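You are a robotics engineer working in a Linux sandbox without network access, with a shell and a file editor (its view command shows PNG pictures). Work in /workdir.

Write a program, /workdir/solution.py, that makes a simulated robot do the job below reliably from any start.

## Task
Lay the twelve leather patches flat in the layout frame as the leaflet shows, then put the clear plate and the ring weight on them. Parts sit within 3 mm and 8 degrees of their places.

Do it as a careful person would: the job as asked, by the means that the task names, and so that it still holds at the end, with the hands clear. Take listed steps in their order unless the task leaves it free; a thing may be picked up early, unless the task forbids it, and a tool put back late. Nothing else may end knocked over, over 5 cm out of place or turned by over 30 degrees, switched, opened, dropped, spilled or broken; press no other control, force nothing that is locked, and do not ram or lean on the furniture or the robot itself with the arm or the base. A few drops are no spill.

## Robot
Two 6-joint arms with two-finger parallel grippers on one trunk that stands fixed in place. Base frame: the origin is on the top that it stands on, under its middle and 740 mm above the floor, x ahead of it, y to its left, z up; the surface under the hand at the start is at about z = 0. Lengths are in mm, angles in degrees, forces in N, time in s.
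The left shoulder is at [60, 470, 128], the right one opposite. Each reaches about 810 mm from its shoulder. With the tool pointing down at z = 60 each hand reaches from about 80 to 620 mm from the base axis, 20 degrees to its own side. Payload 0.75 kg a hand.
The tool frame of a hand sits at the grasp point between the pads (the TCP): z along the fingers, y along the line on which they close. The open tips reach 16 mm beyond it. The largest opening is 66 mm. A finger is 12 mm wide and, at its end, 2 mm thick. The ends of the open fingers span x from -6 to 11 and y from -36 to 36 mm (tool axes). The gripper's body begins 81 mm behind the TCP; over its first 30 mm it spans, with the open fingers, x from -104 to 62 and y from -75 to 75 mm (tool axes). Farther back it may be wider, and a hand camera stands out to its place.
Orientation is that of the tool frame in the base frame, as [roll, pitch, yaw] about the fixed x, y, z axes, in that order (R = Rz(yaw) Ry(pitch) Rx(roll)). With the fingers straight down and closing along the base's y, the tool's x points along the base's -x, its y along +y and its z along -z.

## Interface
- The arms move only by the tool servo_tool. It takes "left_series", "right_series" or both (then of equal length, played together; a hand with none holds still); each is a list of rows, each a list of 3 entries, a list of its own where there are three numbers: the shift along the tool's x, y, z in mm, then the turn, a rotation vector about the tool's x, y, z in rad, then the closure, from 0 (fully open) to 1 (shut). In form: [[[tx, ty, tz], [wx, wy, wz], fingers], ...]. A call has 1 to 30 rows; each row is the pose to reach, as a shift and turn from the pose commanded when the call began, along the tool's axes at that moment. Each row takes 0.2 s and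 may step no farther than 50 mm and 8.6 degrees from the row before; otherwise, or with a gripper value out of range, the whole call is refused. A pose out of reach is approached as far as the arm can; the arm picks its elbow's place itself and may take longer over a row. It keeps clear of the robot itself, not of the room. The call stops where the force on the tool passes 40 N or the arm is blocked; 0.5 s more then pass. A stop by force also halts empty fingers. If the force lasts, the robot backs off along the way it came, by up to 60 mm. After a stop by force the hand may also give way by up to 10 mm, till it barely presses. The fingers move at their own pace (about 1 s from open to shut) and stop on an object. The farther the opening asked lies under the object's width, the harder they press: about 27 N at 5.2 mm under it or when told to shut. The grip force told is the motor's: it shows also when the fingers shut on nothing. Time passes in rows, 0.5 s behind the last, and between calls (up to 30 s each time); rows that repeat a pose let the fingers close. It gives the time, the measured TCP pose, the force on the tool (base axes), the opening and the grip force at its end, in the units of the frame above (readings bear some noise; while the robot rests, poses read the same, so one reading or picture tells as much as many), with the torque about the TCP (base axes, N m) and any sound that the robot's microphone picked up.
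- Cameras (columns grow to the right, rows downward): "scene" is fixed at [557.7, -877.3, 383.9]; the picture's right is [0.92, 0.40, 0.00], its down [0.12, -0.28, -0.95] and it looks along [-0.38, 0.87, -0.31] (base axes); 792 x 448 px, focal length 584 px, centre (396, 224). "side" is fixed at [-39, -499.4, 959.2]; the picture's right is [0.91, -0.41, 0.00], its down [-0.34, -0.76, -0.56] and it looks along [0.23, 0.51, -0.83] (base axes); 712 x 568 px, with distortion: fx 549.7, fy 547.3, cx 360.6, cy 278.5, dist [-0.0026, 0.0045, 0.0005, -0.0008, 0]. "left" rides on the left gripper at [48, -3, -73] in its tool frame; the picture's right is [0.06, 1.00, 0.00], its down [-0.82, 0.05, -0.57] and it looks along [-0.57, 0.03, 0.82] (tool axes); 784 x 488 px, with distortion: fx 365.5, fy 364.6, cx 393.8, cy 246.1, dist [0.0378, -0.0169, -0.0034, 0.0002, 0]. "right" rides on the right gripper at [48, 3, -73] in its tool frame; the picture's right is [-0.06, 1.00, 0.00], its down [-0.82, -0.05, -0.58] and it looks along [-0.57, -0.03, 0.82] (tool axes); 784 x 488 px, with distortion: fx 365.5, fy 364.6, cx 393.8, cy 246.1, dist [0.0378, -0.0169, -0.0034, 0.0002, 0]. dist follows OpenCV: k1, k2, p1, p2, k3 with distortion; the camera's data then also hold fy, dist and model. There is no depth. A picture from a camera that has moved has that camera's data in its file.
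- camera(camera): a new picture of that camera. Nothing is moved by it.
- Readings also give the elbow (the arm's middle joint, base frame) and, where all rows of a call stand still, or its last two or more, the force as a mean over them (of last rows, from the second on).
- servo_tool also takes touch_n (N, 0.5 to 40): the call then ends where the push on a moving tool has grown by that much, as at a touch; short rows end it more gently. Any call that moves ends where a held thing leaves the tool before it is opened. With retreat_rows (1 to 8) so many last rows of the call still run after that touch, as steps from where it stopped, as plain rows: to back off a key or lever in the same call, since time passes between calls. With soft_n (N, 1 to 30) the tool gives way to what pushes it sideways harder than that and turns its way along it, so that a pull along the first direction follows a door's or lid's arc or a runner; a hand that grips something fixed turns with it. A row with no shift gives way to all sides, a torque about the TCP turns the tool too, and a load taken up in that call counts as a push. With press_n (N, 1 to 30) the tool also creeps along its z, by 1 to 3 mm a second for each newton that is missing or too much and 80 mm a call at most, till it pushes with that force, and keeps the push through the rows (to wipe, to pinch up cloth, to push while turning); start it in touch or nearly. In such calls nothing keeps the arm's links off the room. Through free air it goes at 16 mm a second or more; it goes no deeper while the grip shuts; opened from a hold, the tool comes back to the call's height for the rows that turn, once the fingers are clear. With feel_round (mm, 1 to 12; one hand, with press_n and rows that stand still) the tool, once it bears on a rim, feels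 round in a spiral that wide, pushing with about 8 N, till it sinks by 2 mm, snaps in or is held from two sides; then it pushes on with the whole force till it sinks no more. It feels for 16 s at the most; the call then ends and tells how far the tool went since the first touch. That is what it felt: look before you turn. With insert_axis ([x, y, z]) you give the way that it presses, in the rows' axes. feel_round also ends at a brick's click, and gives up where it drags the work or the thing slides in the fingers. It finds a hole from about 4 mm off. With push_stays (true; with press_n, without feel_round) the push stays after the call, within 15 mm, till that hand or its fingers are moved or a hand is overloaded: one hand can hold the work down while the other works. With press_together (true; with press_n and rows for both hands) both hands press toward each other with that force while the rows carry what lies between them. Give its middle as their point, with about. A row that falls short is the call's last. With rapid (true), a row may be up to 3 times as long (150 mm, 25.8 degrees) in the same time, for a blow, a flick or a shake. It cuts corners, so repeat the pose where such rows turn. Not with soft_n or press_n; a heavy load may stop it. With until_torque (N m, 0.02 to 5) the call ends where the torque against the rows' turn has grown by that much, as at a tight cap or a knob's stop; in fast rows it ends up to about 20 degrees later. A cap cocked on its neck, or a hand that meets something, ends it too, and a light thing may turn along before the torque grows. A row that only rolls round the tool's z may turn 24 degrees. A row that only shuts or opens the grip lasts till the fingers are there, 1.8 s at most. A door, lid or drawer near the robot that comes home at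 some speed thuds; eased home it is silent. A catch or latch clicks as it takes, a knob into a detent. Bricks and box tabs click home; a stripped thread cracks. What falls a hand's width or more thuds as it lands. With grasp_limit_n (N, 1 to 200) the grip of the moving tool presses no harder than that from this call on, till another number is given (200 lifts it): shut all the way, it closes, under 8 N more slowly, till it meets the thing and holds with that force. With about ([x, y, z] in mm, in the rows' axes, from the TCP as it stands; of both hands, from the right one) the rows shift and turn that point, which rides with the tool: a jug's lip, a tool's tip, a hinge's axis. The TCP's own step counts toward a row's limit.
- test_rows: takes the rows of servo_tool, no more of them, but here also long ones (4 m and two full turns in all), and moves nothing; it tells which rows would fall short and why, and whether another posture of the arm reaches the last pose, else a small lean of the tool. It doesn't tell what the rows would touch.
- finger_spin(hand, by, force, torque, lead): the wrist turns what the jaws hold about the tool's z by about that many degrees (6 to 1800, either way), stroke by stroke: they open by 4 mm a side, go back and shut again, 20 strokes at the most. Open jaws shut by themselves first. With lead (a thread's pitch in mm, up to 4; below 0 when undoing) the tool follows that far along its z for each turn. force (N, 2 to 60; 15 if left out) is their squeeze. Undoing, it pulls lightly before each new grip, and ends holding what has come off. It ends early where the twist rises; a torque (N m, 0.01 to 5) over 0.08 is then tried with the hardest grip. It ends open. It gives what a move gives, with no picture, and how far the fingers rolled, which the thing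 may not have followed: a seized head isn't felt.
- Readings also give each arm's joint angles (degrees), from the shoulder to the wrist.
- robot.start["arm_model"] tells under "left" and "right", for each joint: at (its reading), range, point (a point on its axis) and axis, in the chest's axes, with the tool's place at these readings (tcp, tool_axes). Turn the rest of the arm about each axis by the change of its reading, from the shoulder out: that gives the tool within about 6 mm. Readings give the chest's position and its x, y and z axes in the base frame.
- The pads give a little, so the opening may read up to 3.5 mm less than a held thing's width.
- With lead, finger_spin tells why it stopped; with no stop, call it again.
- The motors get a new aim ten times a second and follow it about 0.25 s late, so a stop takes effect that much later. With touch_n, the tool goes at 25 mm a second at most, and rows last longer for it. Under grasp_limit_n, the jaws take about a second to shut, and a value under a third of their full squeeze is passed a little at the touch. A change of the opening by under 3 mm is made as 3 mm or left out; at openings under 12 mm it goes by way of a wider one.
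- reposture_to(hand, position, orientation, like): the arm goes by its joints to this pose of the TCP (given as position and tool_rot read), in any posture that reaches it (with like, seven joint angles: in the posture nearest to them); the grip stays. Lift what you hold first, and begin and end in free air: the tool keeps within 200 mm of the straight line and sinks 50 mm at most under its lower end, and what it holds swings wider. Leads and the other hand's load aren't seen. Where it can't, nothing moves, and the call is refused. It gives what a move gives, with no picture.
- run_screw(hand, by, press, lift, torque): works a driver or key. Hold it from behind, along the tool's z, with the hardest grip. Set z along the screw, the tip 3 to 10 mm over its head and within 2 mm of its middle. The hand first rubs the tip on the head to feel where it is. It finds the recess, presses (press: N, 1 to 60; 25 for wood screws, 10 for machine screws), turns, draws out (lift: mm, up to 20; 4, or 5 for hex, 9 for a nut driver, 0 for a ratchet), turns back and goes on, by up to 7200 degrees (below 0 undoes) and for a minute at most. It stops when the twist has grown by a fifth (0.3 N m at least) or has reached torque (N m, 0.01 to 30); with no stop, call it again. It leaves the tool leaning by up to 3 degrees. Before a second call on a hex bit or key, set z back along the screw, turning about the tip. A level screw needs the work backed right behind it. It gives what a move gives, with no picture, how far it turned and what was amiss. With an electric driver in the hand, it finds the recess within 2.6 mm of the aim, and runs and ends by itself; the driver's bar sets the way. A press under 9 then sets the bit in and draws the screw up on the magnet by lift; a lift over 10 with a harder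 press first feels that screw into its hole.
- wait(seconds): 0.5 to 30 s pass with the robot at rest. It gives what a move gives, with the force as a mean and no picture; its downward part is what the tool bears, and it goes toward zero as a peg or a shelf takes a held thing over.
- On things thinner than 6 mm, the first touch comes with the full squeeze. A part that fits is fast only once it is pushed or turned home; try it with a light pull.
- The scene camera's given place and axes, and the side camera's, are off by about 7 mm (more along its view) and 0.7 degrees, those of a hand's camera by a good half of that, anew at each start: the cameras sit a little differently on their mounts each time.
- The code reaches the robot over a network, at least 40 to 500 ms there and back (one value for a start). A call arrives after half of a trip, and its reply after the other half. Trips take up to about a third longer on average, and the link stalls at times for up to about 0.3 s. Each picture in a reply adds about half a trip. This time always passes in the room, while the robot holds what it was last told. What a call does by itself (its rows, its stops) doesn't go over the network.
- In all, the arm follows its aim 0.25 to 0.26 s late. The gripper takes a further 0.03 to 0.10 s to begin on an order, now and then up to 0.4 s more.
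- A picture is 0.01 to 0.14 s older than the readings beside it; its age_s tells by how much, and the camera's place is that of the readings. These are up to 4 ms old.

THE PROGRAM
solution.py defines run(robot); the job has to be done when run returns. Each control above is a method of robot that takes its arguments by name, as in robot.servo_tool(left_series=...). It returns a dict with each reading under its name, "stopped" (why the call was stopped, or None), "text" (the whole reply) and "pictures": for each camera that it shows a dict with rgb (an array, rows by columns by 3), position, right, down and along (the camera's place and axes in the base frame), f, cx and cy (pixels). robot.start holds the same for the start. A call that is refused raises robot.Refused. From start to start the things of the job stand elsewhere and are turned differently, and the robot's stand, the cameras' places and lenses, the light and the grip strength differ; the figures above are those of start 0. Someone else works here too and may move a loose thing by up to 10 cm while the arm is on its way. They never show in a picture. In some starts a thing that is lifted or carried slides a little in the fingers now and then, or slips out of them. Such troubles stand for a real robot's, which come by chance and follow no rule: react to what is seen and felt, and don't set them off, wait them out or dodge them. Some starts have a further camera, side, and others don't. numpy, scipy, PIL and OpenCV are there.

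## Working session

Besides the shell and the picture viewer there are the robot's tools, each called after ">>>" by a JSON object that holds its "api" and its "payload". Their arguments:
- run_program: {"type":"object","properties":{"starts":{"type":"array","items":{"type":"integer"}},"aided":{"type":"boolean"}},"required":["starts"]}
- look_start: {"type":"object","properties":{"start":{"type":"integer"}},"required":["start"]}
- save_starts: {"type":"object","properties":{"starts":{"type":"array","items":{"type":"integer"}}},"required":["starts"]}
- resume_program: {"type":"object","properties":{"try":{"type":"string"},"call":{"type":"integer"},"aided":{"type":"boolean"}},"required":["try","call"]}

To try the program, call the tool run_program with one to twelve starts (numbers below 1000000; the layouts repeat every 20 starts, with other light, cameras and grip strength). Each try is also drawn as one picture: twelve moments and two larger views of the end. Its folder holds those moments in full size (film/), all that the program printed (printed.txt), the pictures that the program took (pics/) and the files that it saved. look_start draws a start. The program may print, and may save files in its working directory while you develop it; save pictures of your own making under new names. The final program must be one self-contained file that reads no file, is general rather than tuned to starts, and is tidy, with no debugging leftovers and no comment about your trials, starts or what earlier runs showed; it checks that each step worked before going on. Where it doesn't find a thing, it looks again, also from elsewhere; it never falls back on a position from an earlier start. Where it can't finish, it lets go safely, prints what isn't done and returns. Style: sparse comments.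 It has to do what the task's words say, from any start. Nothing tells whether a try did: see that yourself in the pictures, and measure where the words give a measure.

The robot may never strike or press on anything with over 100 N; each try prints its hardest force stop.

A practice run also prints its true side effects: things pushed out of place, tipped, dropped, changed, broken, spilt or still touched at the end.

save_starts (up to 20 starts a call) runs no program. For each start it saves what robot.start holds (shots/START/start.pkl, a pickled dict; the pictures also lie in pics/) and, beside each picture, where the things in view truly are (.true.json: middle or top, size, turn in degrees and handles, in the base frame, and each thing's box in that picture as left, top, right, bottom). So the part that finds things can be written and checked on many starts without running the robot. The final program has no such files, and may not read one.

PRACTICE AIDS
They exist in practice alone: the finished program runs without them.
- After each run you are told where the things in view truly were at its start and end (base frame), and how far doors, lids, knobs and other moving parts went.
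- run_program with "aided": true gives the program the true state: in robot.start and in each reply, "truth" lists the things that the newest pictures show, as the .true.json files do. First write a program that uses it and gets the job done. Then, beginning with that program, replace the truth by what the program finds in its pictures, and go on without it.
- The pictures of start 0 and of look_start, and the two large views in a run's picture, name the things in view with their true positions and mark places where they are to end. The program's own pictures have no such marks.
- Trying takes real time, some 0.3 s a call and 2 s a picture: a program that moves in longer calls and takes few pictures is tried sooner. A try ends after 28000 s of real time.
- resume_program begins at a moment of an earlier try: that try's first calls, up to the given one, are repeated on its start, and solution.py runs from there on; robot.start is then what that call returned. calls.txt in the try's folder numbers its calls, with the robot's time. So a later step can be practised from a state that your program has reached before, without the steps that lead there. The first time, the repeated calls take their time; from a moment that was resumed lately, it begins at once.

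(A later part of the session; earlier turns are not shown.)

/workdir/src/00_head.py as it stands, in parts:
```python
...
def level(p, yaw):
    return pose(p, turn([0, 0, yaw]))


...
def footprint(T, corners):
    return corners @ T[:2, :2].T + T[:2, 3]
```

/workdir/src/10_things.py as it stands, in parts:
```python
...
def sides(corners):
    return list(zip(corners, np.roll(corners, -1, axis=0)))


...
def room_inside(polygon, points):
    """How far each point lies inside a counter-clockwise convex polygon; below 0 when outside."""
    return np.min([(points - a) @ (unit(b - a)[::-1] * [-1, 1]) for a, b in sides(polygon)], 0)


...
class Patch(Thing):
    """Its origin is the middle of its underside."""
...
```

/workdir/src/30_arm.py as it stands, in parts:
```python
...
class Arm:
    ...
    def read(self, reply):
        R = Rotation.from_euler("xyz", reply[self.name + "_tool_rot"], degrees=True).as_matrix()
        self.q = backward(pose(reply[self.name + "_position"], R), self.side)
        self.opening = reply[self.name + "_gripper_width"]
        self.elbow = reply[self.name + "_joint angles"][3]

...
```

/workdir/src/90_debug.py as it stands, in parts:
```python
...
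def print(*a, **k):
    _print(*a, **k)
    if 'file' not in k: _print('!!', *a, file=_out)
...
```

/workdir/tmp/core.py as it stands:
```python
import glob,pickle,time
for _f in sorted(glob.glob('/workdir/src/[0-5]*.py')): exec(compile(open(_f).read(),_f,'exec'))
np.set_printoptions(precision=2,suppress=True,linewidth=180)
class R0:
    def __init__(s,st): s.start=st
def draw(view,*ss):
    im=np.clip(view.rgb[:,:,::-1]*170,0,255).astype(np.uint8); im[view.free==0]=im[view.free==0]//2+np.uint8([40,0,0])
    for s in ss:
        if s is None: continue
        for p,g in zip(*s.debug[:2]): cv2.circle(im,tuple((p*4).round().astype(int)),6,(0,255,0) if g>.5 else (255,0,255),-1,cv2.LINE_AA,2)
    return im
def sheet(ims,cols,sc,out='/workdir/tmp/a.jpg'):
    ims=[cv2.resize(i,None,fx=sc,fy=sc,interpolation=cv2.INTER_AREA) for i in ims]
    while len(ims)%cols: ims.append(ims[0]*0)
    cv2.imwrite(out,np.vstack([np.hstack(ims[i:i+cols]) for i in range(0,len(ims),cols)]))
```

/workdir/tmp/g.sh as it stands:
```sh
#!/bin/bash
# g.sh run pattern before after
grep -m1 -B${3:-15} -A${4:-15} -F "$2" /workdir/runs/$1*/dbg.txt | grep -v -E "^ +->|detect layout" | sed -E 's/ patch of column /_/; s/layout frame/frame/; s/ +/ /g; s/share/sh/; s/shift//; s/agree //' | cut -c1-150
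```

>>> {"api": "run_program", "payload": {"starts": [114,115,118,119,121,122,123,124,125,130]}}

```text
start 114: the program ran to its end; ended at 764 s after 620 calls; force stops 0; side effects: none; picture: runs/032_start114/film.png
truly, at the start (base frame, mm): layout frame middle [330.0, 64.0, 19.0], turned -91.0 degrees; leather patch middle [246.0, -234.0, 19.0], turned -88.0 degrees; leather patch middle [247.0, 263.0, 19.0], turned -102.0 degrees; leather patch middle [316.0, -243.0, 19.0], turned -91.0 degrees; leather patch middle [325.0, 351.0, 19.0], turned -96.0 degrees; leather patch middle [326.0, -156.0, 19.0], turned -82.0 degrees; leather patch middle [245.0, 438.0, 19.0], turned -99.0 degrees; leather patch middle [311.0, -327.0, 19.0], turned -92.0 degrees; leather patch middle [324.0, 267.0, 19.0], turned -79.0 degrees; leather patch middle [320.0, 438.0, 19.0], turned -104.0 degrees; leather patch middle [255.0, -149.0, 19.0], turned -89.0 degrees; leather patch middle [233.0, -319.0, 19.0], turned -100.0 degrees; leather patch middle [244.0, 353.0, 19.0], turned -80.0 degrees; pressing plate middle [447.0, 352.0, 51.0], turned -90.0 degrees; ring weight middle [431.0, -148.0, 25.0], turned 60.0 degrees; patch board middle [360.0, -248.0, 9.0], turned -96.0 degrees
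truly, at the end (base frame, mm): layout frame middle [422.0, 74.0, 19.0], turned -91.0 degrees; leather patch middle [379.0, 151.0, 18.0], turned -92.0 degrees; leather patch middle [422.0, 153.0, 18.0], turned -90.0 degrees; leather patch middle [466.0, 153.0, 18.0], turned -91.0 degrees; leather patch middle [382.0, 101.0, 18.0], turned -90.0 degrees; leather patch middle [426.0, 100.0, 18.0], turned -91.0 degrees; leather patch middle [469.0, 100.0, 18.0], turned -89.0 degrees; leather patch middle [376.0, 48.0, 18.0], turned -91.0 degrees; leather patch middle [416.0, 48.0, 18.0], turned -91.0 degrees; leather patch middle [459.0, 46.0, 18.0], turned -92.0 degrees; leather patch middle [378.0, -6.0, 18.0], turned -90.0 degrees; leather patch middle [422.0, -4.0, 18.0], turned -91.0 degrees; leather patch middle [466.0, -4.0, 18.0], turned -92.0 degrees; pressing plate middle [421.0, 75.0, 51.0], turned -91.0 degrees; ring weight middle [422.0, 76.0, 42.0], turned 74.0 degrees; patch board middle [365.0, 352.0, 11.0], turned -90.0 degrees
again (call 9): the layout frame is not where it was
again (call 491): the grip on the red patch of column 4 is 0 mm wide
again (call 526): the red patch of column 4 is not seen in the frame
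again (call 536): the right arm cannot reach [482. -14.  45.]
done
cpu 44 s, nudges 1

start 115: the program ran to its end; ended at 585 s after 449 calls; force stops 0; side effects: none; picture: runs/032_start115/film.png
truly, at the start (base frame, mm): layout frame middle [298.0, 52.0, 19.0], turned -89.0 degrees; leather patch middle [229.0, -265.0, 19.0], turned -81.0 degrees; leather patch middle [247.0, 263.0, 19.0], turned -102.0 degrees; leather patch middle [300.0, -265.0, 19.0], turned -84.0 degrees; leather patch middle [325.0, 351.0, 19.0], turned -96.0 degrees; leather patch middle [299.0, -177.0, 19.0], turned -75.0 degrees; leather patch middle [245.0, 438.0, 19.0], turned -99.0 degrees; leather patch middle [306.0, -349.0, 19.0], turned -85.0 degrees; leather patch middle [324.0, 267.0, 19.0], turned -79.0 degrees; leather patch middle [320.0, 438.0, 19.0], turned -104.0 degrees; leather patch middle [228.0, -179.0, 19.0], turned -82.0 degrees; leather patch middle [227.0, -351.0, 19.0], turned -93.0 degrees; leather patch middle [244.0, 353.0, 19.0], turned -80.0 degrees; pressing plate middle [447.0, 352.0, 51.0], turned -90.0 degrees; ring weight middle [397.0, -350.0, 25.0], turned 165.0 degrees; patch board middle [365.0, 352.0, 11.0], turned -90.0 degrees
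truly, at the end (base frame, mm): layout frame middle [298.0, 52.0, 19.0], turned -89.0 degrees; leather patch middle [253.0, 126.0, 18.0], turned -89.0 degrees; leather patch middle [296.0, 130.0, 18.0], turned -90.0 degrees; leather patch middle [340.0, 133.0, 18.0], turned -90.0 degrees; leather patch middle [258.0, 78.0, 18.0], turned -89.0 degrees; leather patch middle [302.0, 78.0, 18.0], turned -88.0 degrees; leather patch middle [345.0, 79.0, 18.0], turned -88.0 degrees; leather patch middle [253.0, 25.0, 18.0], turned -89.0 degrees; leather patch middle [294.0, 25.0, 18.0], turned -90.0 degrees; leather patch middle [336.0, 26.0, 18.0], turned -89.0 degrees; leather patch middle [258.0, -30.0, 18.0], turned -89.0 degrees; leather patch middle [301.0, -26.0, 18.0], turned -90.0 degrees; leather patch middle [345.0, -25.0, 18.0], turned -88.0 degrees; pressing plate middle [299.0, 52.0, 51.0], turned -89.0 degrees; ring weight middle [300.0, 53.0, 42.0], turned -149.0 degrees; patch board middle [365.0, 352.0, 11.0], turned -90.0 degrees
done
cpu 39 s, nudges 1

start 118: the program ran to its end; ended at 746 s after 550 calls; force stops 0; side effects: none; picture: runs/032_start118/film.png
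truly, at the start (base frame, mm): layout frame middle [316.0, 6.0, 19.0], turned -89.0 degrees; leather patch middle [229.0, -303.0, 19.0], turned -82.0 degrees; leather patch middle [242.0, 232.0, 19.0], turned -106.0 degrees; leather patch middle [300.0, -304.0, 19.0], turned -85.0 degrees; leather patch middle [326.0, 315.0, 19.0], turned -100.0 degrees; leather patch middle [300.0, -217.0, 19.0], turned -76.0 degrees; leather patch middle [252.0, 406.0, 19.0], turned -103.0 degrees; leather patch middle [304.0, -389.0, 19.0], turned -86.0 degrees; leather patch middle [320.0, 230.0, 19.0], turned -83.0 degrees; leather patch middle [327.0, 401.0, 19.0], turned -108.0 degrees; leather patch middle [229.0, -218.0, 19.0], turned -83.0 degrees; leather patch middle [226.0, -389.0, 19.0], turned -94.0 degrees; leather patch middle [245.0, 322.0, 19.0], turned -84.0 degrees; pressing plate middle [448.0, 307.0, 51.0], turned -94.0 degrees; ring weight middle [475.0, -106.0, 16.0], turned -145.0 degrees; patch board middle [344.0, -304.0, 9.0], turned -90.0 degrees
truly, at the end (base frame, mm): layout frame middle [316.0, 6.0, 19.0], turned -89.0 degrees; leather patch middle [269.0, 82.0, 18.0], turned -89.0 degrees; leather patch middle [312.0, 85.0, 18.0], turned -89.0 degrees; leather patch middle [357.0, 88.0, 18.0], turned -90.0 degrees; leather patch middle [274.0, 31.0, 18.0], turned -89.0 degrees; leather patch middle [319.0, 32.0, 18.0], turned -88.0 degrees; leather patch middle [362.0, 34.0, 18.0], turned -89.0 degrees; leather patch middle [270.0, -22.0, 18.0], turned -89.0 degrees; leather patch middle [310.0, -20.0, 18.0], turned -89.0 degrees; leather patch middle [354.0, -20.0, 18.0], turned -90.0 degrees; leather patch middle [274.0, -75.0, 18.0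], turned -89.0 degrees; leather patch middle [319.0, -72.0, 18.0], turned -90.0 degrees; leather patch middle [363.0, -71.0, 18.0], turned -88.0 degrees; pressing plate middle [315.0, 7.0, 51.0], turned -89.0 degrees; ring weight middle [316.0, 8.0, 42.0], turned -129.0 degrees; patch board middle [344.0, -304.0, 9.0], turned -90.0 degrees
again (call 402): right arm: stopped in row 6 (right hand): the held thing left the tool; the commanded pose is now the measured one
done
cpu 52 s, nudges 0

start 119: the program ran to its end; ended at 532 s after 448 calls; force stops 0; side effects: none; picture: runs/032_start119/film.png
truly, at the start (base frame, mm): layout frame middle [298.0, 41.0, 19.0], turned -90.0 degrees; leather patch middle [227.0, -234.0, 19.0], turned -82.0 degrees; leather patch middle [247.0, 263.0, 19.0], turned -102.0 degrees; leather patch middle [298.0, -235.0, 19.0], turned -85.0 degrees; leather patch middle [325.0, 351.0, 19.0], turned -96.0 degrees; leather patch middle [299.0, -148.0, 19.0], turned -76.0 degrees; leather patch middle [245.0, 438.0, 19.0], turned -99.0 degrees; leather patch middle [302.0, -320.0, 19.0], turned -86.0 degrees; leather patch middle [324.0, 267.0, 19.0], turned -79.0 degrees; leather patch middle [320.0, 438.0, 19.0], turned -104.0 degrees; leather patch middle [228.0, -149.0, 19.0], turned -83.0 degrees; leather patch middle [223.0, -320.0, 19.0], turned -94.0 degrees; leather patch middle [244.0, 353.0, 19.0], turned -80.0 degrees; pressing plate middle [447.0, 352.0, 51.0], turned -90.0 degrees; ring weight middle [427.0, -301.0, 25.0], turned 61.0 degrees; patch board middle [342.0, -235.0, 9.0], turned -90.0 degrees
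truly, at the end (base frame, mm): layout frame middle [298.0, 40.0, 19.0], turned -90.0 degrees; leather patch middle [254.0, 115.0, 18.0], turned -90.0 degrees; leather patch middle [296.0, 120.0, 18.0], turned -91.0 degrees; leather patch middle [340.0, 121.0, 18.0], turned -91.0 degrees; leather patch middle [258.0, 66.0, 18.0], turned -89.0 degrees; leather patch middle [301.0, 66.0, 18.0], turned -90.0 degrees; leather patch middle [346.0, 67.0, 18.0], turned -89.0 degrees; leather patch middle [250.0, 13.0, 18.0], turned -89.0 degrees; leather patch middle [292.0, 14.0, 18.0], turned -91.0 degrees; leather patch middle [336.0, 14.0, 18.0], turned -90.0 degrees; leather patch middle [256.0, -40.0, 18.0], turned -89.0 degrees; leather patch middle [300.0, -38.0, 18.0], turned -88.0 degrees; leather patch middle [343.0, -38.0, 18.0], turned -89.0 degrees; pressing plate middle [297.0, 41.0, 51.0], turned -90.0 degrees; ring weight middle [298.0, 42.0, 42.0], turned 92.0 degrees; patch board middle [365.0, 352.0, 11.0], turned -90.0 degrees
again (call 418): the ring weight caught on its way down
done
cpu 38 s, nudges 0

start 121: the program ran to its end; ended at 624 s after 474 calls; force stops 0; side effects: none; picture: runs/032_start121/film.png
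truly, at the start (base frame, mm): layout frame middle [336.0, 46.0, 19.0], turned -88.0 degrees; leather patch middle [257.0, -241.0, 19.0], turned -81.0 degrees; leather patch middle [255.0, 263.0, 19.0], turned -101.0 degrees; leather patch middle [328.0, -240.0, 19.0], turned -84.0 degrees; leather patch middle [332.0, 353.0, 19.0], turned -95.0 degrees; leather patch middle [326.0, -153.0, 19.0], turned -75.0 degrees; leather patch middle [251.0, 438.0, 19.0], turned -98.0 degrees; leather patch middle [334.0, -324.0, 19.0], turned -85.0 degrees; leather patch middle [333.0, 268.0, 19.0], turned -78.0 degrees; leather patch middle [326.0, 439.0, 19.0], turned -103.0 degrees; leather patch middle [255.0, -155.0, 19.0], turned -82.0 degrees; leather patch middle [255.0, -326.0, 19.0], turned -93.0 degrees; leather patch middle [251.0, 353.0, 19.0], turned -79.0 degrees; pressing plate middle [454.0, 355.0, 51.0], turned -89.0 degrees; ring weight middle [122.0, -6.0, 16.0], turned 85.0 degrees; patch board middle [372.0, -239.0, 9.0], turned -89.0 degrees
truly, at the end (base frame, mm): layout frame middle [336.0, 46.0, 19.0], turned -88.0 degrees; leather patch middle [289.0, 121.0, 18.0], turned -89.0 degrees; leather patch middle [332.0, 125.0, 18.0], turned -89.0 degrees; leather patch middle [378.0, 128.0, 18.0], turned -89.0 degrees; leather patch middle [295.0, 71.0, 18.0], turned -87.0 degrees; leather patch middle [339.0, 72.0, 18.0], turned -88.0 degrees; leather patch middle [383.0, 75.0, 18.0], turned -88.0 degrees; leather patch middle [291.0, 18.0, 18.0], turned -89.0 degrees; leather patch middle [331.0, 19.0, 18.0], turned -89.0 degrees; leather patch middle [374.0, 20.0, 18.0], turned -89.0 degrees; leather patch middle [296.0, -35.0, 18.0], turned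 -88.0 degrees; leather patch middle [340.0, -33.0, 18.0], turned -87.0 degrees; leather patch middle [382.0, -30.0, 18.0], turned -88.0 degrees; pressing plate middle [337.0, 45.0, 51.0], turned -88.0 degrees; ring weight middle [336.0, 45.0, 42.0], turned 107.0 degrees; patch board middle [372.0, 354.0, 11.0], turned -89.0 degrees
done
cpu 39 s, nudges 0

start 122: the program ran to its end; ended at 619 s after 547 calls; force stops 0; side effects: none; picture: runs/032_start122/film.png
truly, at the start (base frame, mm): layout frame middle [287.0, 13.0, 19.0], turned -99.0 degrees; leather patch middle [249.0, -285.0, 19.0], turned -85.0 degrees; leather patch middle [240.0, 233.0, 19.0], turned -106.0 degrees; leather patch middle [320.0, -290.0, 19.0], turned -88.0 degrees; leather patch middle [324.0, 315.0, 19.0], turned -100.0 degrees; leather patch middle [324.0, -202.0, 19.0], turned -79.0 degrees; leather patch middle [250.0, 407.0, 19.0], turned -103.0 degrees; leather patch middle [320.0, -374.0, 19.0], turned -89.0 degrees; leather patch middle [318.0, 231.0, 19.0], turned -83.0 degrees; leather patch middle [325.0, 402.0, 19.0], turned -108.0 degrees; leather patch middle [252.0, -200.0, 19.0], turned -86.0 degrees; leather patch middle [241.0, -371.0, 19.0], turned -97.0 degrees; leather patch middle [244.0, 323.0, 19.0], turned -84.0 degrees; pressing plate middle [446.0, 308.0, 51.0], turned -94.0 degrees; ring weight middle [451.0, -86.0, 16.0], turned -177.0 degrees; patch board middle [364.0, 313.0, 11.0], turned -94.0 degrees
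truly, at the end (base frame, mm): layout frame middle [287.0, 13.0, 19.0], turned -99.0 degrees; leather patch middle [256.0, 95.0, 18.0], turned -99.0 degrees; leather patch middle [299.0, 92.0, 18.0], turned -99.0 degrees; leather patch middle [343.0, 86.0, 18.0], turned -100.0 degrees; leather patch middle [252.0, 45.0, 18.0], turned -98.0 degrees; leather patch middle [295.0, 38.0, 18.0], turned -99.0 degrees; leather patch middle [337.0, 33.0, 18.0], turned -100.0 degrees; leather patch middle [237.0, -6.0, 18.0], turned -98.0 degrees; leather patch middle [277.0, -12.0, 18.0], turned -100.0 degrees; leather patch middle [320.0, -19.0, 18.0], turned -100.0 degrees; leather patch middle [233.0, -60.0, 18.0], turned -99.0 degrees; leather patch middle [277.0, -65.0, 18.0], turned -100.0 degrees; leather patch middle [319.0, -70.0, 18.0], turned -98.0 degrees; pressing plate middle [288.0, 13.0, 51.0], turned -99.0 degrees; ring weight middle [288.0, 14.0, 42.0], turned -160.0 degrees; patch board middle [364.0, 313.0, 11.0], turned -94.0 degrees
again (call 70): the black patch of column 1 is not where it was
again (call 499): right arm: stopped in row 4 (right hand): the held thing left the tool; the commanded pose is now the measured one
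again (call 527): the ring weight caught on its way down
done
cpu 41 s, nudges 0

start 123: the program ran to its end; ended at 584 s after 460 calls; force stops 0; side effects: none; picture: runs/032_start123/film.png
truly, at the start (base frame, mm): layout frame middle [338.0, 63.0, 19.0], turned -102.0 degrees; leather patch middle [242.0, -235.0, 19.0], turned -86.0 degrees; leather patch middle [250.0, 281.0, 19.0], turned -102.0 degrees; leather patch middle [312.0, -242.0, 19.0], turned -89.0 degrees; leather patch middle [329.0, 369.0, 19.0], turned -96.0 degrees; leather patch middle [319.0, -154.0, 19.0], turned -80.0 degrees; leather patch middle [249.0, 455.0, 19.0], turned -99.0 degrees; leather patch middle [310.0, -326.0, 19.0], turned -90.0 degrees; leather patch middle [328.0, 284.0, 19.0], turned -79.0 degrees; leather patch middle [325.0, 455.0, 19.0], turned -104.0 degrees; leather patch middle [248.0, -150.0, 19.0], turned -87.0 degrees; leather patch middle [232.0, -321.0, 19.0], turned -98.0 degrees; leather patch middle [248.0, 371.0, 19.0], turned -80.0 degrees; pressing plate middle [451.0, 369.0, 51.0], turned -90.0 degrees; ring weight middle [483.0, -185.0, 25.0], turned 143.0 degrees; patch board middle [356.0, -245.0, 9.0], turned -94.0 degrees
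truly, at the end (base frame, mm): layout frame middle [338.0, 63.0, 19.0], turned -102.0 degrees; leather patch middle [310.0, 146.0, 18.0], turned -102.0 degrees; leather patch middle [353.0, 140.0, 18.0], turned -103.0 degrees; leather patch middle [397.0, 134.0, 18.0], turned -102.0 degrees; leather patch middle [303.0, 96.0, 18.0], turned -102.0 degrees; leather patch middle [348.0, 86.0, 18.0], turned -102.0 degrees; leather patch middle [390.0, 78.0, 18.0], turned -101.0 degrees; leather patch middle [287.0, 45.0, 18.0], turned -103.0 degrees; leather patch middle [327.0, 38.0, 18.0], turned -102.0 degrees; leather patch middle [370.0, 29.0, 18.0], turned -102.0 degrees; leather patch middle [280.0, -8.0, 18.0], turned -101.0 degrees; leather patch middle [324.0, -14.0, 18.0], turned -102.0 degrees; leather patch middle [366.0, -23.0, 18.0], turned -103.0 degrees; pressing plate middle [338.0, 63.0, 51.0], turned -102.0 degrees; ring weight middle [337.0, 63.0, 42.0], turned 177.0 degrees; patch board middle [369.0, 369.0, 11.0], turned -90.0 degrees
again (call 130): the brown patch of column 1 is not where it was
done
cpu 40 s, nudges 0

start 124: the program ran to its end; ended at 784 s after 492 calls; force stops 0; side effects: none; picture: runs/032_start124/film.png
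truly, at the start (base frame, mm): layout frame middle [285.0, 71.0, 19.0], turned -91.0 degrees; leather patch middle [236.0, -257.0, 19.0], turned -83.0 degrees; leather patch middle [247.0, 263.0, 19.0], turned -102.0 degrees; leather patch middle [307.0, -259.0, 19.0], turned -86.0 degrees; leather patch middle [325.0, 351.0, 19.0], turned -96.0 degrees; leather patch middle [308.0, -171.0, 19.0], turned -77.0 degrees; leather patch middle [245.0, 437.0, 19.0], turned -99.0 degrees; leather patch middle [310.0, -343.0, 19.0], turned -87.0 degrees; leather patch middle [324.0, 267.0, 19.0], turned -79.0 degrees; leather patch middle [321.0, 438.0, 19.0], turned -104.0 degrees; leather patch middle [236.0, -172.0, 19.0], turned -84.0 degrees; leather patch middle [231.0, -343.0, 19.0], turned -95.0 degrees; leather patch middle [244.0, 353.0, 19.0], turned -80.0 degrees; pressing plate middle [447.0, 352.0, 51.0], turned -90.0 degrees; ring weight middle [478.0, -227.0, 25.0], turned -35.0 degrees; patch board middle [365.0, 352.0, 11.0], turned -90.0 degrees
truly, at the end (base frame, mm): layout frame middle [285.0, 71.0, 19.0], turned -91.0 degrees; leather patch middle [244.0, 147.0, 18.0], turned -91.0 degrees; leather patch middle [285.0, 149.0, 18.0], turned -92.0 degrees; leather patch middle [331.0, 150.0, 18.0], turned -92.0 degrees; leather patch middle [245.0, 98.0, 18.0], turned -91.0 degrees; leather patch middle [290.0, 97.0, 18.0], turned -91.0 degrees; leather patch middle [332.0, 97.0, 18.0], turned -91.0 degrees; leather patch middle [238.0, 45.0, 18.0], turned -93.0 degrees; leather patch middle [278.0, 44.0, 18.0], turned -91.0 degrees; leather patch middle [323.0, 43.0, 18.0], turned -92.0 degrees; leather patch middle [241.0, -8.0, 18.0],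 turned -90.0 degrees; leather patch middle [285.0, -7.0, 18.0], turned -91.0 degrees; leather patch middle [327.0, -8.0, 18.0], turned -91.0 degrees; pressing plate middle [284.0, 71.0, 51.0], turned -92.0 degrees; ring weight middle [284.0, 72.0, 42.0], turned 7.0 degrees; patch board middle [365.0, 352.0, 11.0], turned -90.0 degrees
again (call 135): the brown patch of column 1 is not where it was
done
cpu 41 s, nudges 2

start 125: the program ran to its end; ended at 530 s after 450 calls; force stops 0; side effects: none; picture: runs/032_start125/film.png
truly, at the start (base frame, mm): layout frame middle [285.0, 9.0, 19.0], turned -109.0 degrees; leather patch middle [235.0, -312.0, 19.0], turned -81.0 degrees; leather patch middle [251.0, 239.0, 19.0], turned -102.0 degrees; leather patch middle [306.0, -312.0, 19.0], turned -84.0 degrees; leather patch middle [329.0, 327.0, 19.0], turned -96.0 degrees; leather patch middle [305.0, -224.0, 19.0], turned -75.0 degrees; leather patch middle [248.0, 413.0, 19.0], turned -99.0 degrees; leather patch middle [311.0, -396.0, 19.0], turned -85.0 degrees; leather patch middle [328.0, 243.0, 19.0], turned -79.0 degrees; leather patch middle [324.0, 414.0, 19.0], turned -104.0 degrees; leather patch middle [233.0, -227.0, 19.0], turned -82.0 degrees; leather patch middle [233.0, -398.0, 19.0], turned -93.0 degrees; leather patch middle [248.0, 329.0, 19.0], turned -80.0 degrees; pressing plate middle [451.0, 329.0, 51.0], turned -90.0 degrees; ring weight middle [402.0, -300.0, 25.0], turned 8.0 degrees; patch board middle [350.0, -311.0, 9.0], turned -89.0 degrees
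truly, at the end (base frame, mm): layout frame middle [222.0, 23.0, 19.0], turned -111.0 degrees; leather patch middle [208.0, 110.0, 18.0], turned -112.0 degrees; leather patch middle [248.0, 98.0, 18.0], turned -111.0 degrees; leather patch middle [291.0, 83.0, 18.0], turned -112.0 degrees; leather patch middle [193.0, 62.0, 18.0], turned -111.0 degrees; leather patch middle [235.0, 45.0, 18.0], turned -111.0 degrees; leather patch middle [275.0, 31.0, 18.0], turned -111.0 degrees; leather patch middle [168.0, 15.0, 18.0], turned -112.0 degrees; leather patch middle [206.0, 0.0, 18.0], turned -110.0 degrees; leather patch middle [248.0, -15.0, 18.0], turned -111.0 degrees; leather patch middle [154.0, -37.0, 18.0], turned -110.0 degrees; leather patch middle [196.0, -51.0, 18.0], turned -110.0 degrees; leather patch middle [237.0, -66.0, 18.0], turned -110.0 degrees; pressing plate middle [222.0, 24.0, 51.0], turned -111.0 degrees; ring weight middle [222.0, 25.0, 42.0], turned 47.0 degrees; patch board middle [350.0, -311.0, 9.0], turned -89.0 degrees
again (call 8): the layout frame is not where it was
done
cpu 50 s, nudges 1

start 130: the program ran to its end; ended at 597 s after 499 calls; force stops 0; side effects: none; picture: runs/032_start130/film.png
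truly, at the start (base frame, mm): layout frame middle [339.0, 32.0, 19.0], turned -91.0 degrees; leather patch middle [245.0, -255.0, 19.0], turned -83.0 degrees; leather patch middle [252.0, 273.0, 19.0], turned -101.0 degrees; leather patch middle [316.0, -258.0, 19.0], turned -86.0 degrees; leather patch middle [329.0, 363.0, 19.0], turned -95.0 degrees; leather patch middle [318.0, -170.0, 19.0], turned -77.0 degrees; leather patch middle [247.0, 448.0, 19.0], turned -98.0 degrees; leather patch middle [319.0, -342.0, 19.0], turned -87.0 degrees; leather patch middle [329.0, 279.0, 19.0], turned -78.0 degrees; leather patch middle [323.0, 449.0, 19.0], turned -103.0 degrees; leather patch middle [247.0, -170.0, 19.0], turned -84.0 degrees; leather patch middle [240.0, -341.0, 19.0], turned -95.0 degrees; leather patch middle [248.0, 364.0, 19.0], turned -79.0 degrees; pressing plate middle [451.0, 365.0, 51.0], turned -89.0 degrees; ring weight middle [499.0, -233.0, 25.0], turned -5.0 degrees; patch board middle [361.0, -258.0, 9.0], turned -91.0 degrees
truly, at the end (base frame, mm): layout frame middle [339.0, 32.0, 19.0], turned -91.0 degrees; leather patch middle [295.0, 109.0, 18.0], turned -92.0 degrees; leather patch middle [339.0, 111.0, 18.0], turned -90.0 degrees; leather patch middle [382.0, 112.0, 18.0], turned -92.0 degrees; leather patch middle [297.0, 59.0, 18.0], turned -90.0 degrees; leather patch middle [343.0, 58.0, 18.0], turned -90.0 degrees; leather patch middle [385.0, 58.0, 18.0], turned -91.0 degrees; leather patch middle [292.0, 6.0, 18.0], turned -92.0 degrees; leather patch middle [333.0, 6.0, 18.0], turned -91.0 degrees; leather patch middle [376.0, 5.0, 18.0], turned -91.0 degrees; leather patch middle [295.0, -47.0, 18.0], turned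 -90.0 degrees; leather patch middle [341.0, -48.0, 18.0], turned 91.0 degrees; leather patch middle [382.0, -45.0, 18.0], turned -91.0 degrees; pressing plate middle [339.0, 32.0, 51.0], turned -91.0 degrees; ring weight middle [340.0, 33.0, 42.0], turned 24.0 degrees; patch board middle [369.0, 364.0, 11.0], turned -89.0 degrees
again (call 68): the black patch of column 1 is not where it was
done
cpu 41 s, nudges 0
```

```bash
cd /workdir; grep -n -E "grey patch of column 4" runs/032_start130/dbg.txt | grep -v -- "->" | sed -E 's/ patch of column /_/; s/ +/ /g' | cut -c1-130 | head -40; python3 - <<'EOF'
exec(open('/workdir/tmp/core.py').read())
P=[Patch(c,r) for c in range(4) for r in range(3)]
def dense(c): return np.vstack([np.linspace(a,b,12)[1:-1] for a,b in sides(c)])
def fit(A,B,yaw):
    T=np.array([0,0,yaw],float); pts=dense(A)
    f=lambda T:room_inside(B,footprint(level([T[0],T[1],0],T[2]),pts))
    from scipy.optimize import least_squares
    r=least_squares(f,T); return np.sqrt((r.fun**2).mean()),abs(r.fun).max(),r.x[2]
out=[]
for i,a in enumerate(P):
    for j,b in enumerate(P):
        if j<i or a.colour!=b.colour: continue
        for yaw in (0,90,180,270):
            if i==j and yaw==0: continue
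            out.append((*fit(a.corners,b.corners,yaw),a.name,b.name))
for o in sorted(out)[:12]: print('rms %.2f max %.2f yaw %.0f %s | %s'%o)
EOF
```

```text
34: detect grey_4: agree 0.98 share 0.69 shift [ 244. -340. 17. 0. -0. -5.]
49: detect grey_4: agree 0.89 share 0.79 shift [ 244. -340. 15. 0. -0. 175.]
50: detect grey_4: agree 0.92 share 0.61 shift [ 321. -170. 17. 0. 0. -72.]
63: detect grey_4: agree 1.00 share 1.00 shift [ 244. -340. 16. -0. -0. -5.]
73: detect grey_4: agree 0.71 share 1.00 shift [254. 275. 18. -0. -0. 169.]
92: detect grey_4: agree 0.71 share 0.54 shift [254. 273. 18. -0. -0. -89.]
579:STEP grey_4 call 367 t 432.4
580: fetch grey_4
583: sight grey_4: agree 0.46 share 0.99 shift [ 0.08 -0.49 -0.07 -0.04 0.01 0.02]
584: sight grey_4: agree 0.44 share 0.99 shift [ 0.05 -0.57 -0.06 -0.01 0. -0.3 ]
585: sight grey_4: agree 0.80 share 1.00 shift [ 0.76 -1.01 2.39 -12.26 -1.01 3.51]
586: sight grey_4: agree 0.46 share 0.99 shift [ 0.08 -0.49 -0.07 -0.04 0.01 0.02]
587: sight grey_4: agree 0.44 share 0.99 shift [ 0.05 -0.57 -0.06 -0.01 0. -0.3 ]
588: sight grey_4: agree 0.80 share 1.00 shift [ 0.76 -1.01 2.39 -12.26 -1.01 3.51]
592: sight grey_4: agree 0.53 share 0.97 shift [ 0.19 -0.23 -0.06 0.01 0.01 0.02]
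593: sight grey_4: agree 0.66 share 0.96 shift [ 0.12 -0.19 -0.18 0. -0.01 -3.38]
594: sight grey_4: agree 0.78 share 0.97 shift [ 0.66 -0.29 1.46 -8.6 -0.07 1.68]
595: sight grey_4: agree 0.53 share 0.97 shift [ 0.19 -0.23 -0.06 0.01 0.01 0.02]
596: sight grey_4: agree 0.66 share 0.96 shift [ 0.12 -0.19 -0.18 0. -0.01 -3.38]
597: sight grey_4: agree 0.78 share 0.97 shift [ 0.66 -0.29 1.46 -8.6 -0.07 1.68]
602:STEP grey_4 call 376 t 448.0
605: look grey_4: agree 0.68 share 0.81 shift [-0.05 -0.33 0.92 -0. 0.04 1.45]
606: look grey_4: agree 0.91 share 0.81 shift [-0.37 -0.1 2.59 6.96 2.64 2.08]
610: look grey_4: agree 0.90 share 0.81 shift [ 0.52 -0.39 -0.78 0. 0.01 0.01]
615: look grey_4: agree 0.89 share 0.81 shift [ 0.01 -0.01 -0. -0. -0.05 0.04]
620:STEP grey_4 call 398 t 472.2
621: check grey_4 
625: check grey_4: agree 0.64 share 0.87 shift [ 0.34 -0.16 -0.01 -0.01 0.01 -0.5 ]
626: check grey_4: agree 0.72 share 0.87 shift [ 0.04 -0.4 1.06 -2.24 2.78 -1.82]
627: check grey_4: agree 0.74 share 0.85 shift [-0.21 -0.45 1.53 -2.42 2.68 -1.91]
628: check grey_4: agree 0.64 share 0.87 shift [ 0.34 -0.16 -0.01 -0.01 0.01 -0.5 ]
629: check grey_4: agree 0.72 share 0.87 shift [ 0.04 -0.4 1.06 -2.24 2.78 -1.82]
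630: check grey_4: agree 0.74 share 0.85 shift [-0.21 -0.45 1.53 -2.42 2.68 -1.91]
631: REST grey_4 True [-0.01 -0.4 1.06 -2.28 2.75 -1.83] 0.18 
710: review grey_4: agree 0.93 share 0.67 shift [ 0.16 -0.6 0.08 0.03 0.05 0.49]
rms 0.00 max 0.00 yaw 360 grey patch of column 2 | grey patch of column 2
rms 0.65 max 1.27 yaw 180 grey patch of column 4 | grey patch of column 4
rms 1.26 max 2.97 yaw 262 black patch of column 3 | black patch of column 4
rms 1.40 max 2.90 yaw 179 grey patch of column 1 | black patch of column 2
rms 1.48 max 3.34 yaw 261 black patch of column 3 | grey patch of column 4
rms 1.51 max 2.64 yaw 180 red patch of column 3 | red patch of column 3
rms 1.70 max 4.17 yaw 81 black patch of column 3 | grey patch of column 4
rms 1.77 max 3.59 yaw 179 grey patch of column 2 | grey patch of column 2
rms 1.77 max 3.59 yaw 179 grey patch of column 2 | grey patch of column 2
rms 1.86 max 4.22 yaw 179 brown patch of column 3 | brown patch of column 3
rms 1.86 max 4.22 yaw 179 brown patch of column 3 | brown patch of column 3
rms 1.87 max 4.40 yaw 182 red patch of column 4 | red patch of column 4
```

```bash
cd /workdir && tmp/g.sh 032_start114 "is 0 mm wide" 52 62 | grep -v -E "sight frame|\[pic|grip 66" | cut -c1-120
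```

```text
 lined up [-0.23 0.19 9.69 -0.19 0.28 -0.1 ]
 grip 47.5 -> 47.2
STEP grey_4 call 460 t 552.3
 check grey_4 
 check grey_4: 0.76 sh 1.00  [-0.45 -0.43 -0.12 0.02 -0.01 -0.31]
 check grey_4: 1.00 sh 1.00  [-0.49 -0.4 -0.84 2.94 0.3 -0.33]
 REST grey_4 True [-0.49 -0.4 -0.84 2.94 0.35 -0.33] 0.62 
STEP red_4 call 461 t 552.3
 fetch red_4
 plan left cost 4 width 51.5 play 14 tilt 0 yaw 4 at [250.32 351.32 17. -0. 0. 9.7 ]
 sight red_4: 1.00 sh 1.00  [ 0.24 0.44 0.3 -0. -0.02 0.17]
 settle True 0 [ 1.05 1.59 0.24 0.03 -0.08 -0.28]
 sight red_4: 1.00 sh 1.00  [-0.43 0.38 0.21 -0. -0.03 0.01]
 settle True 0 [-0.17 1.09 0.24 -0.02 0.02 -0.39]
 descend 1 [ 0.33 -0.17 0.58 -0.13 -0.39 0.21]
 grip 0 -> 50.4
STEP red_4 call 470 t 566.5
 deliver left
 look red_4: 1.00 sh 0.77  [ 0.56 0.17 1.43 0.04 -0.03 0.48]
 set_down left
 descend 1 [-0.02 -0.23 1.17 -0.04 -0.17 -0.4 ]
 descend 1 [ 0.27 -0.14 3.22 -0.34 -0.17 0.39]
 descend 1 [ 1.28 0.15 1.65 -0.46 0.11 -0.03]
 settle True 0 [ 1.25 0.02 1.66 -0.46 0.11 -0.03]
 descend 1 [ 0.24 0.26 1.74 -0.24 -0.15 0.47]
 grip 64.4 -> 64.4
STEP red_4 call 481 t 581.4
 fetch red_4
 plan left cost 69 width 37.5 play 14 tilt 24 yaw 79 at [179.72 -0.17 0. 0. 0. -1.57]
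 sight red_4: 1.00 sh 1.00  [ 0.94 -0.47 0.27 -0.04 -0.01 0.32]
 settle True 2 [ 0.44 0.92 0.14 -0.26 -0.06 -0.21]
 sight red_4: 1.00 sh 1.00  [-0. 0.17 -0.29 -0. 0.01 0.1 ]
 settle True 0 [ 0.83 0.13 0.34 0.01 -0.18 -0.11]
 descend 1 [ 0.06 0.2 0.68 -0.02 -0.27 -0.18]
 grip 0 -> 0.0
!! again (call 491): the grip on the red_4 is 0 mm wide
STEP red_4 call 495 t 601.4
 find red_4
 detect red_4: 0.98 sh 1.00  [173. -34. -1. 3. 0. -3.]
STEP red_4 call 498 t 609.8
 fetch red_4
 plan right cost 91 width 37.5 play 14 tilt 16 yaw 79 at [172.68 -34.42 -0.75 3. 0.18 -3.02]
 sight red_4: 1.00 sh 0.81  [-0.37 0.43 3.57 -1.65 -0.1 0.37]
 settle True 2 [-0.55 -1.14 -1.73 -0.12 0.23 0.33]
 sight red_4: 0.91 sh 1.00  [ 0.06 1.19 -1.49 -0.75 1.39 0.05]
 settle True 0 [-1.06 1.95 -1.37 0.16 0.23 0.26]
 descend 1 [ 0.56 1.09 1.99 0.28 -0.2 -0.26]
 grip 0 -> 37.1
STEP red_4 call 509 t 624.5
 deliver right
 look red_4: 1.00 sh 0.81  [-1.24 -1.13 -1.18 -0.22 0.01 -0.24]
 look red_4: 1.00 sh 0.81  [-0.1 -0.15 0.17 -0.15 -0.07 -0.02]
 settle True 8 [-0.32 -0.23 0.9 0.13 0.36 -0.02]
 look red_4: 1.00 sh 0.81  [ 0.03 0.02 -0.07 -0. -0.04 -0.03]
 lined up [ 0.13 0.2 5.81 -0.19 -0.41 -0.01]
 grip 41.6 -> 42.0
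STEP red_4 call 524 t 638.9
 check red_4 
 check red_4: 0.86 sh 0.44  [ 2.12 0.17 0.04 -0.01 -0.01 -1.06]
 check red_4: 1.00 sh 0.44  [ 0.94 -0.15 1.2 -0.78 -1.13 -0.83]
 check red_4: 1.00 sh 0.44  [ 1.17 -0.13 0.89 -0.82 -1.33 -0.94]
 check red_4: 0.89 sh 0.44  [ 2.09 0.05 0.03 -0.01 -0.01 -0.53]
 check red_4: 1.00 sh 0.44  [ 0.94 -0.15 1.2 -0.78 -1.13 -0.83]
 check red_4: 1.00 sh 0.44  [ 1.17 -0.13 0.89 -0.82 -1.33 -0.94]
!! again (call 526): the red_4 is not seen in the frame
STEP red_4 call 527 t 645.3
 find red_4
 detect red_4: 0.89 sh 0.55  [477. -6. -10. -1. 0. -95.]
 detect red_4: 0.75 sh 0.50  [476. -7. 10. -3. -1. -6.]
 detect red_4: 0.95 sh 1.00  [467. -10. 25. -0. 0. -2.]
 detect red_4: 1.00 sh 1.00  [476. -5. 11. -0. -1. -2.]
STEP red_4 call 533 t 650.5
 check red_4 
```

```bash
cd /workdir && for s in 119 122; do tmp/g.sh 032_start$s "caught on" 9 0 | grep -v -E "\[pic" | cut -c1-110; done; for s in 115 124 125; do echo == $s; grep -E -B9 -A14 "^  nudge" runs/032_start$s/dbg.txt | grep -E "REST|nudge|lined|descend|check .*agree" | sed -E 's/ patch of column /_/; s/ +/ /g; s/share/sh/; s/shift//; s/agree //' | cut -c1-110; done
```

```text
 look ring weight: 0.97 sh 0.90  [-0.01 -0.06 -0. -0.02 -0.01 -0. ]
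 sight frame: 0.97 sh 0.23  [-0.02 0.61 0.24 0.04 0.02 -0.04]
 lined up [-0.16 -0.85 58.4 0.25 0.06 -0.05]
 thread right 
 descend 1 [ 0.48 2.17 3.93 0.19 -0.06 -0.14]
 look ring weight: 1.00 sh 0.87  [ 0.31 0.6 -0.08 4.79 -2.68 -0.01]
!! again (call 418): the ring weight caught on its way down
 look ring weight: 1.00 sh 0.88  [-0.03 -0.05 0.02 0.01 -0. -0. ]
 sight frame: 1.00 sh 0.25  [-0.03 0.2 0.44 -0.05 -0.06 0.01]
 lined up [-0.16 0.01 60.44 0.04 0.07 0.08]
 thread right 
 descend 1 [-0.93 -1.16 0.7 0.19 0.21 -0.17]
 look ring weight: 1.00 sh 0.91  [-0.17 -0.76 0.08 -4.99 1.29 0. ]
!! again (call 527): the ring weight caught on its way down
== 115
 check black_1: 0.75 sh 1.00  [-1.31 1. -0.05 -0.02 -0.03 0.02]
 check black_1: 1.00 sh 1.00  [-0.55 1.05 -0.55 -0.68 -0.8 -0.29]
 REST black_1 False [-1.94 1.67 -0.55 -0.69 -0.79 -0.3 ] 0.82 
 nudge left black_1 
 descend 1 [-0.07 0.15 -1.66 0.06 0.12 -0.14]
 check black_1: 1.00 sh 1.00  [-1.31 -0.95 -0.16 -0.01 0.02 -0.02]
 REST black_1 True [-0.97 -0.81 -0.16 -0.01 0.02 -0.07] 0.44 
== 124
 check red_3: 0.23 sh 1.00  [-2.12 -0.24 0.01 0. 0. 1.31]
 check red_3: 0.37 sh 1.00  [-2.81 -0. 2.7 0.3 -0.4 2.81]
 check red_3: 0.98 sh 1.00  [ 6.63 0.58 1.55 0.57 -4.19 4.33]
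 REST red_3 False [ 6.62 0.73 1.55 0.68 -4.18 4.31] -7.48 
 nudge left red_3 
 descend 1 [ 0.55 0.11 -2.6 0.28 0.06 -0.04]
 check red_3: 1.00 sh 1.00  [-0.91 -0.09 -0.06 0. 0.02 -0.11]
 REST red_3 True [-0.82 -0.22 -0.06 0. 0.02 -0.13] 0.29 
 check black_1: 0.54 sh 1.00  [-1.14 2.76 0.11 0.02 -0.02 1.19]
 check black_1: 0.95 sh 1.00  [-0.16 2.59 -0.82 -0.03 -1.21 1.09]
 REST black_1 False [-1.58 1.89 -0.82 0.01 -1.21 -0.06] 0.98 
 nudge left black_1 
 descend 1 [ 1.25 1.25 -2.74 0.28 -0.01 0.05]
 check black_1: 1.00 sh 1.00  [ 0.79 -0.9 -0.22 0. 0.07 -0.14]
 REST black_1 True [ 0.79 -0.69 -0.22 0. 0.07 -0.16] 0.35 
== 125
 lined up [-0.12 0.44 8.98 0.04 -0.23 -0.29]
 check black_3: 1.00 sh 1.00  [ 2.11 -1.28 0.08 -0. 0.02 0.08]
 REST black_3 False [ 2.43 -0.47 0.08 -0.01 0.02 0.07] 0.44 
 nudge left black_3 
 descend 1 [ 1.54 -1.03 -1.44 0.12 0.09 0.05]
 check black_3: 0.77 sh 1.00  [ 0.21 0.28 -0. 0.01 -0. 0.23]
 check black_3: 0.80 sh 1.00  [ 0.31 0.27 -0.23 1.48 -0.36 0.37]
 check black_3: 0.89 sh 1.00  [-0.25 -0.02 1.78 2.29 1.15 0.52]
 REST black_3 True [-0.21 -0.16 1.78 1.75 1.87 0.47] 0.71 
```

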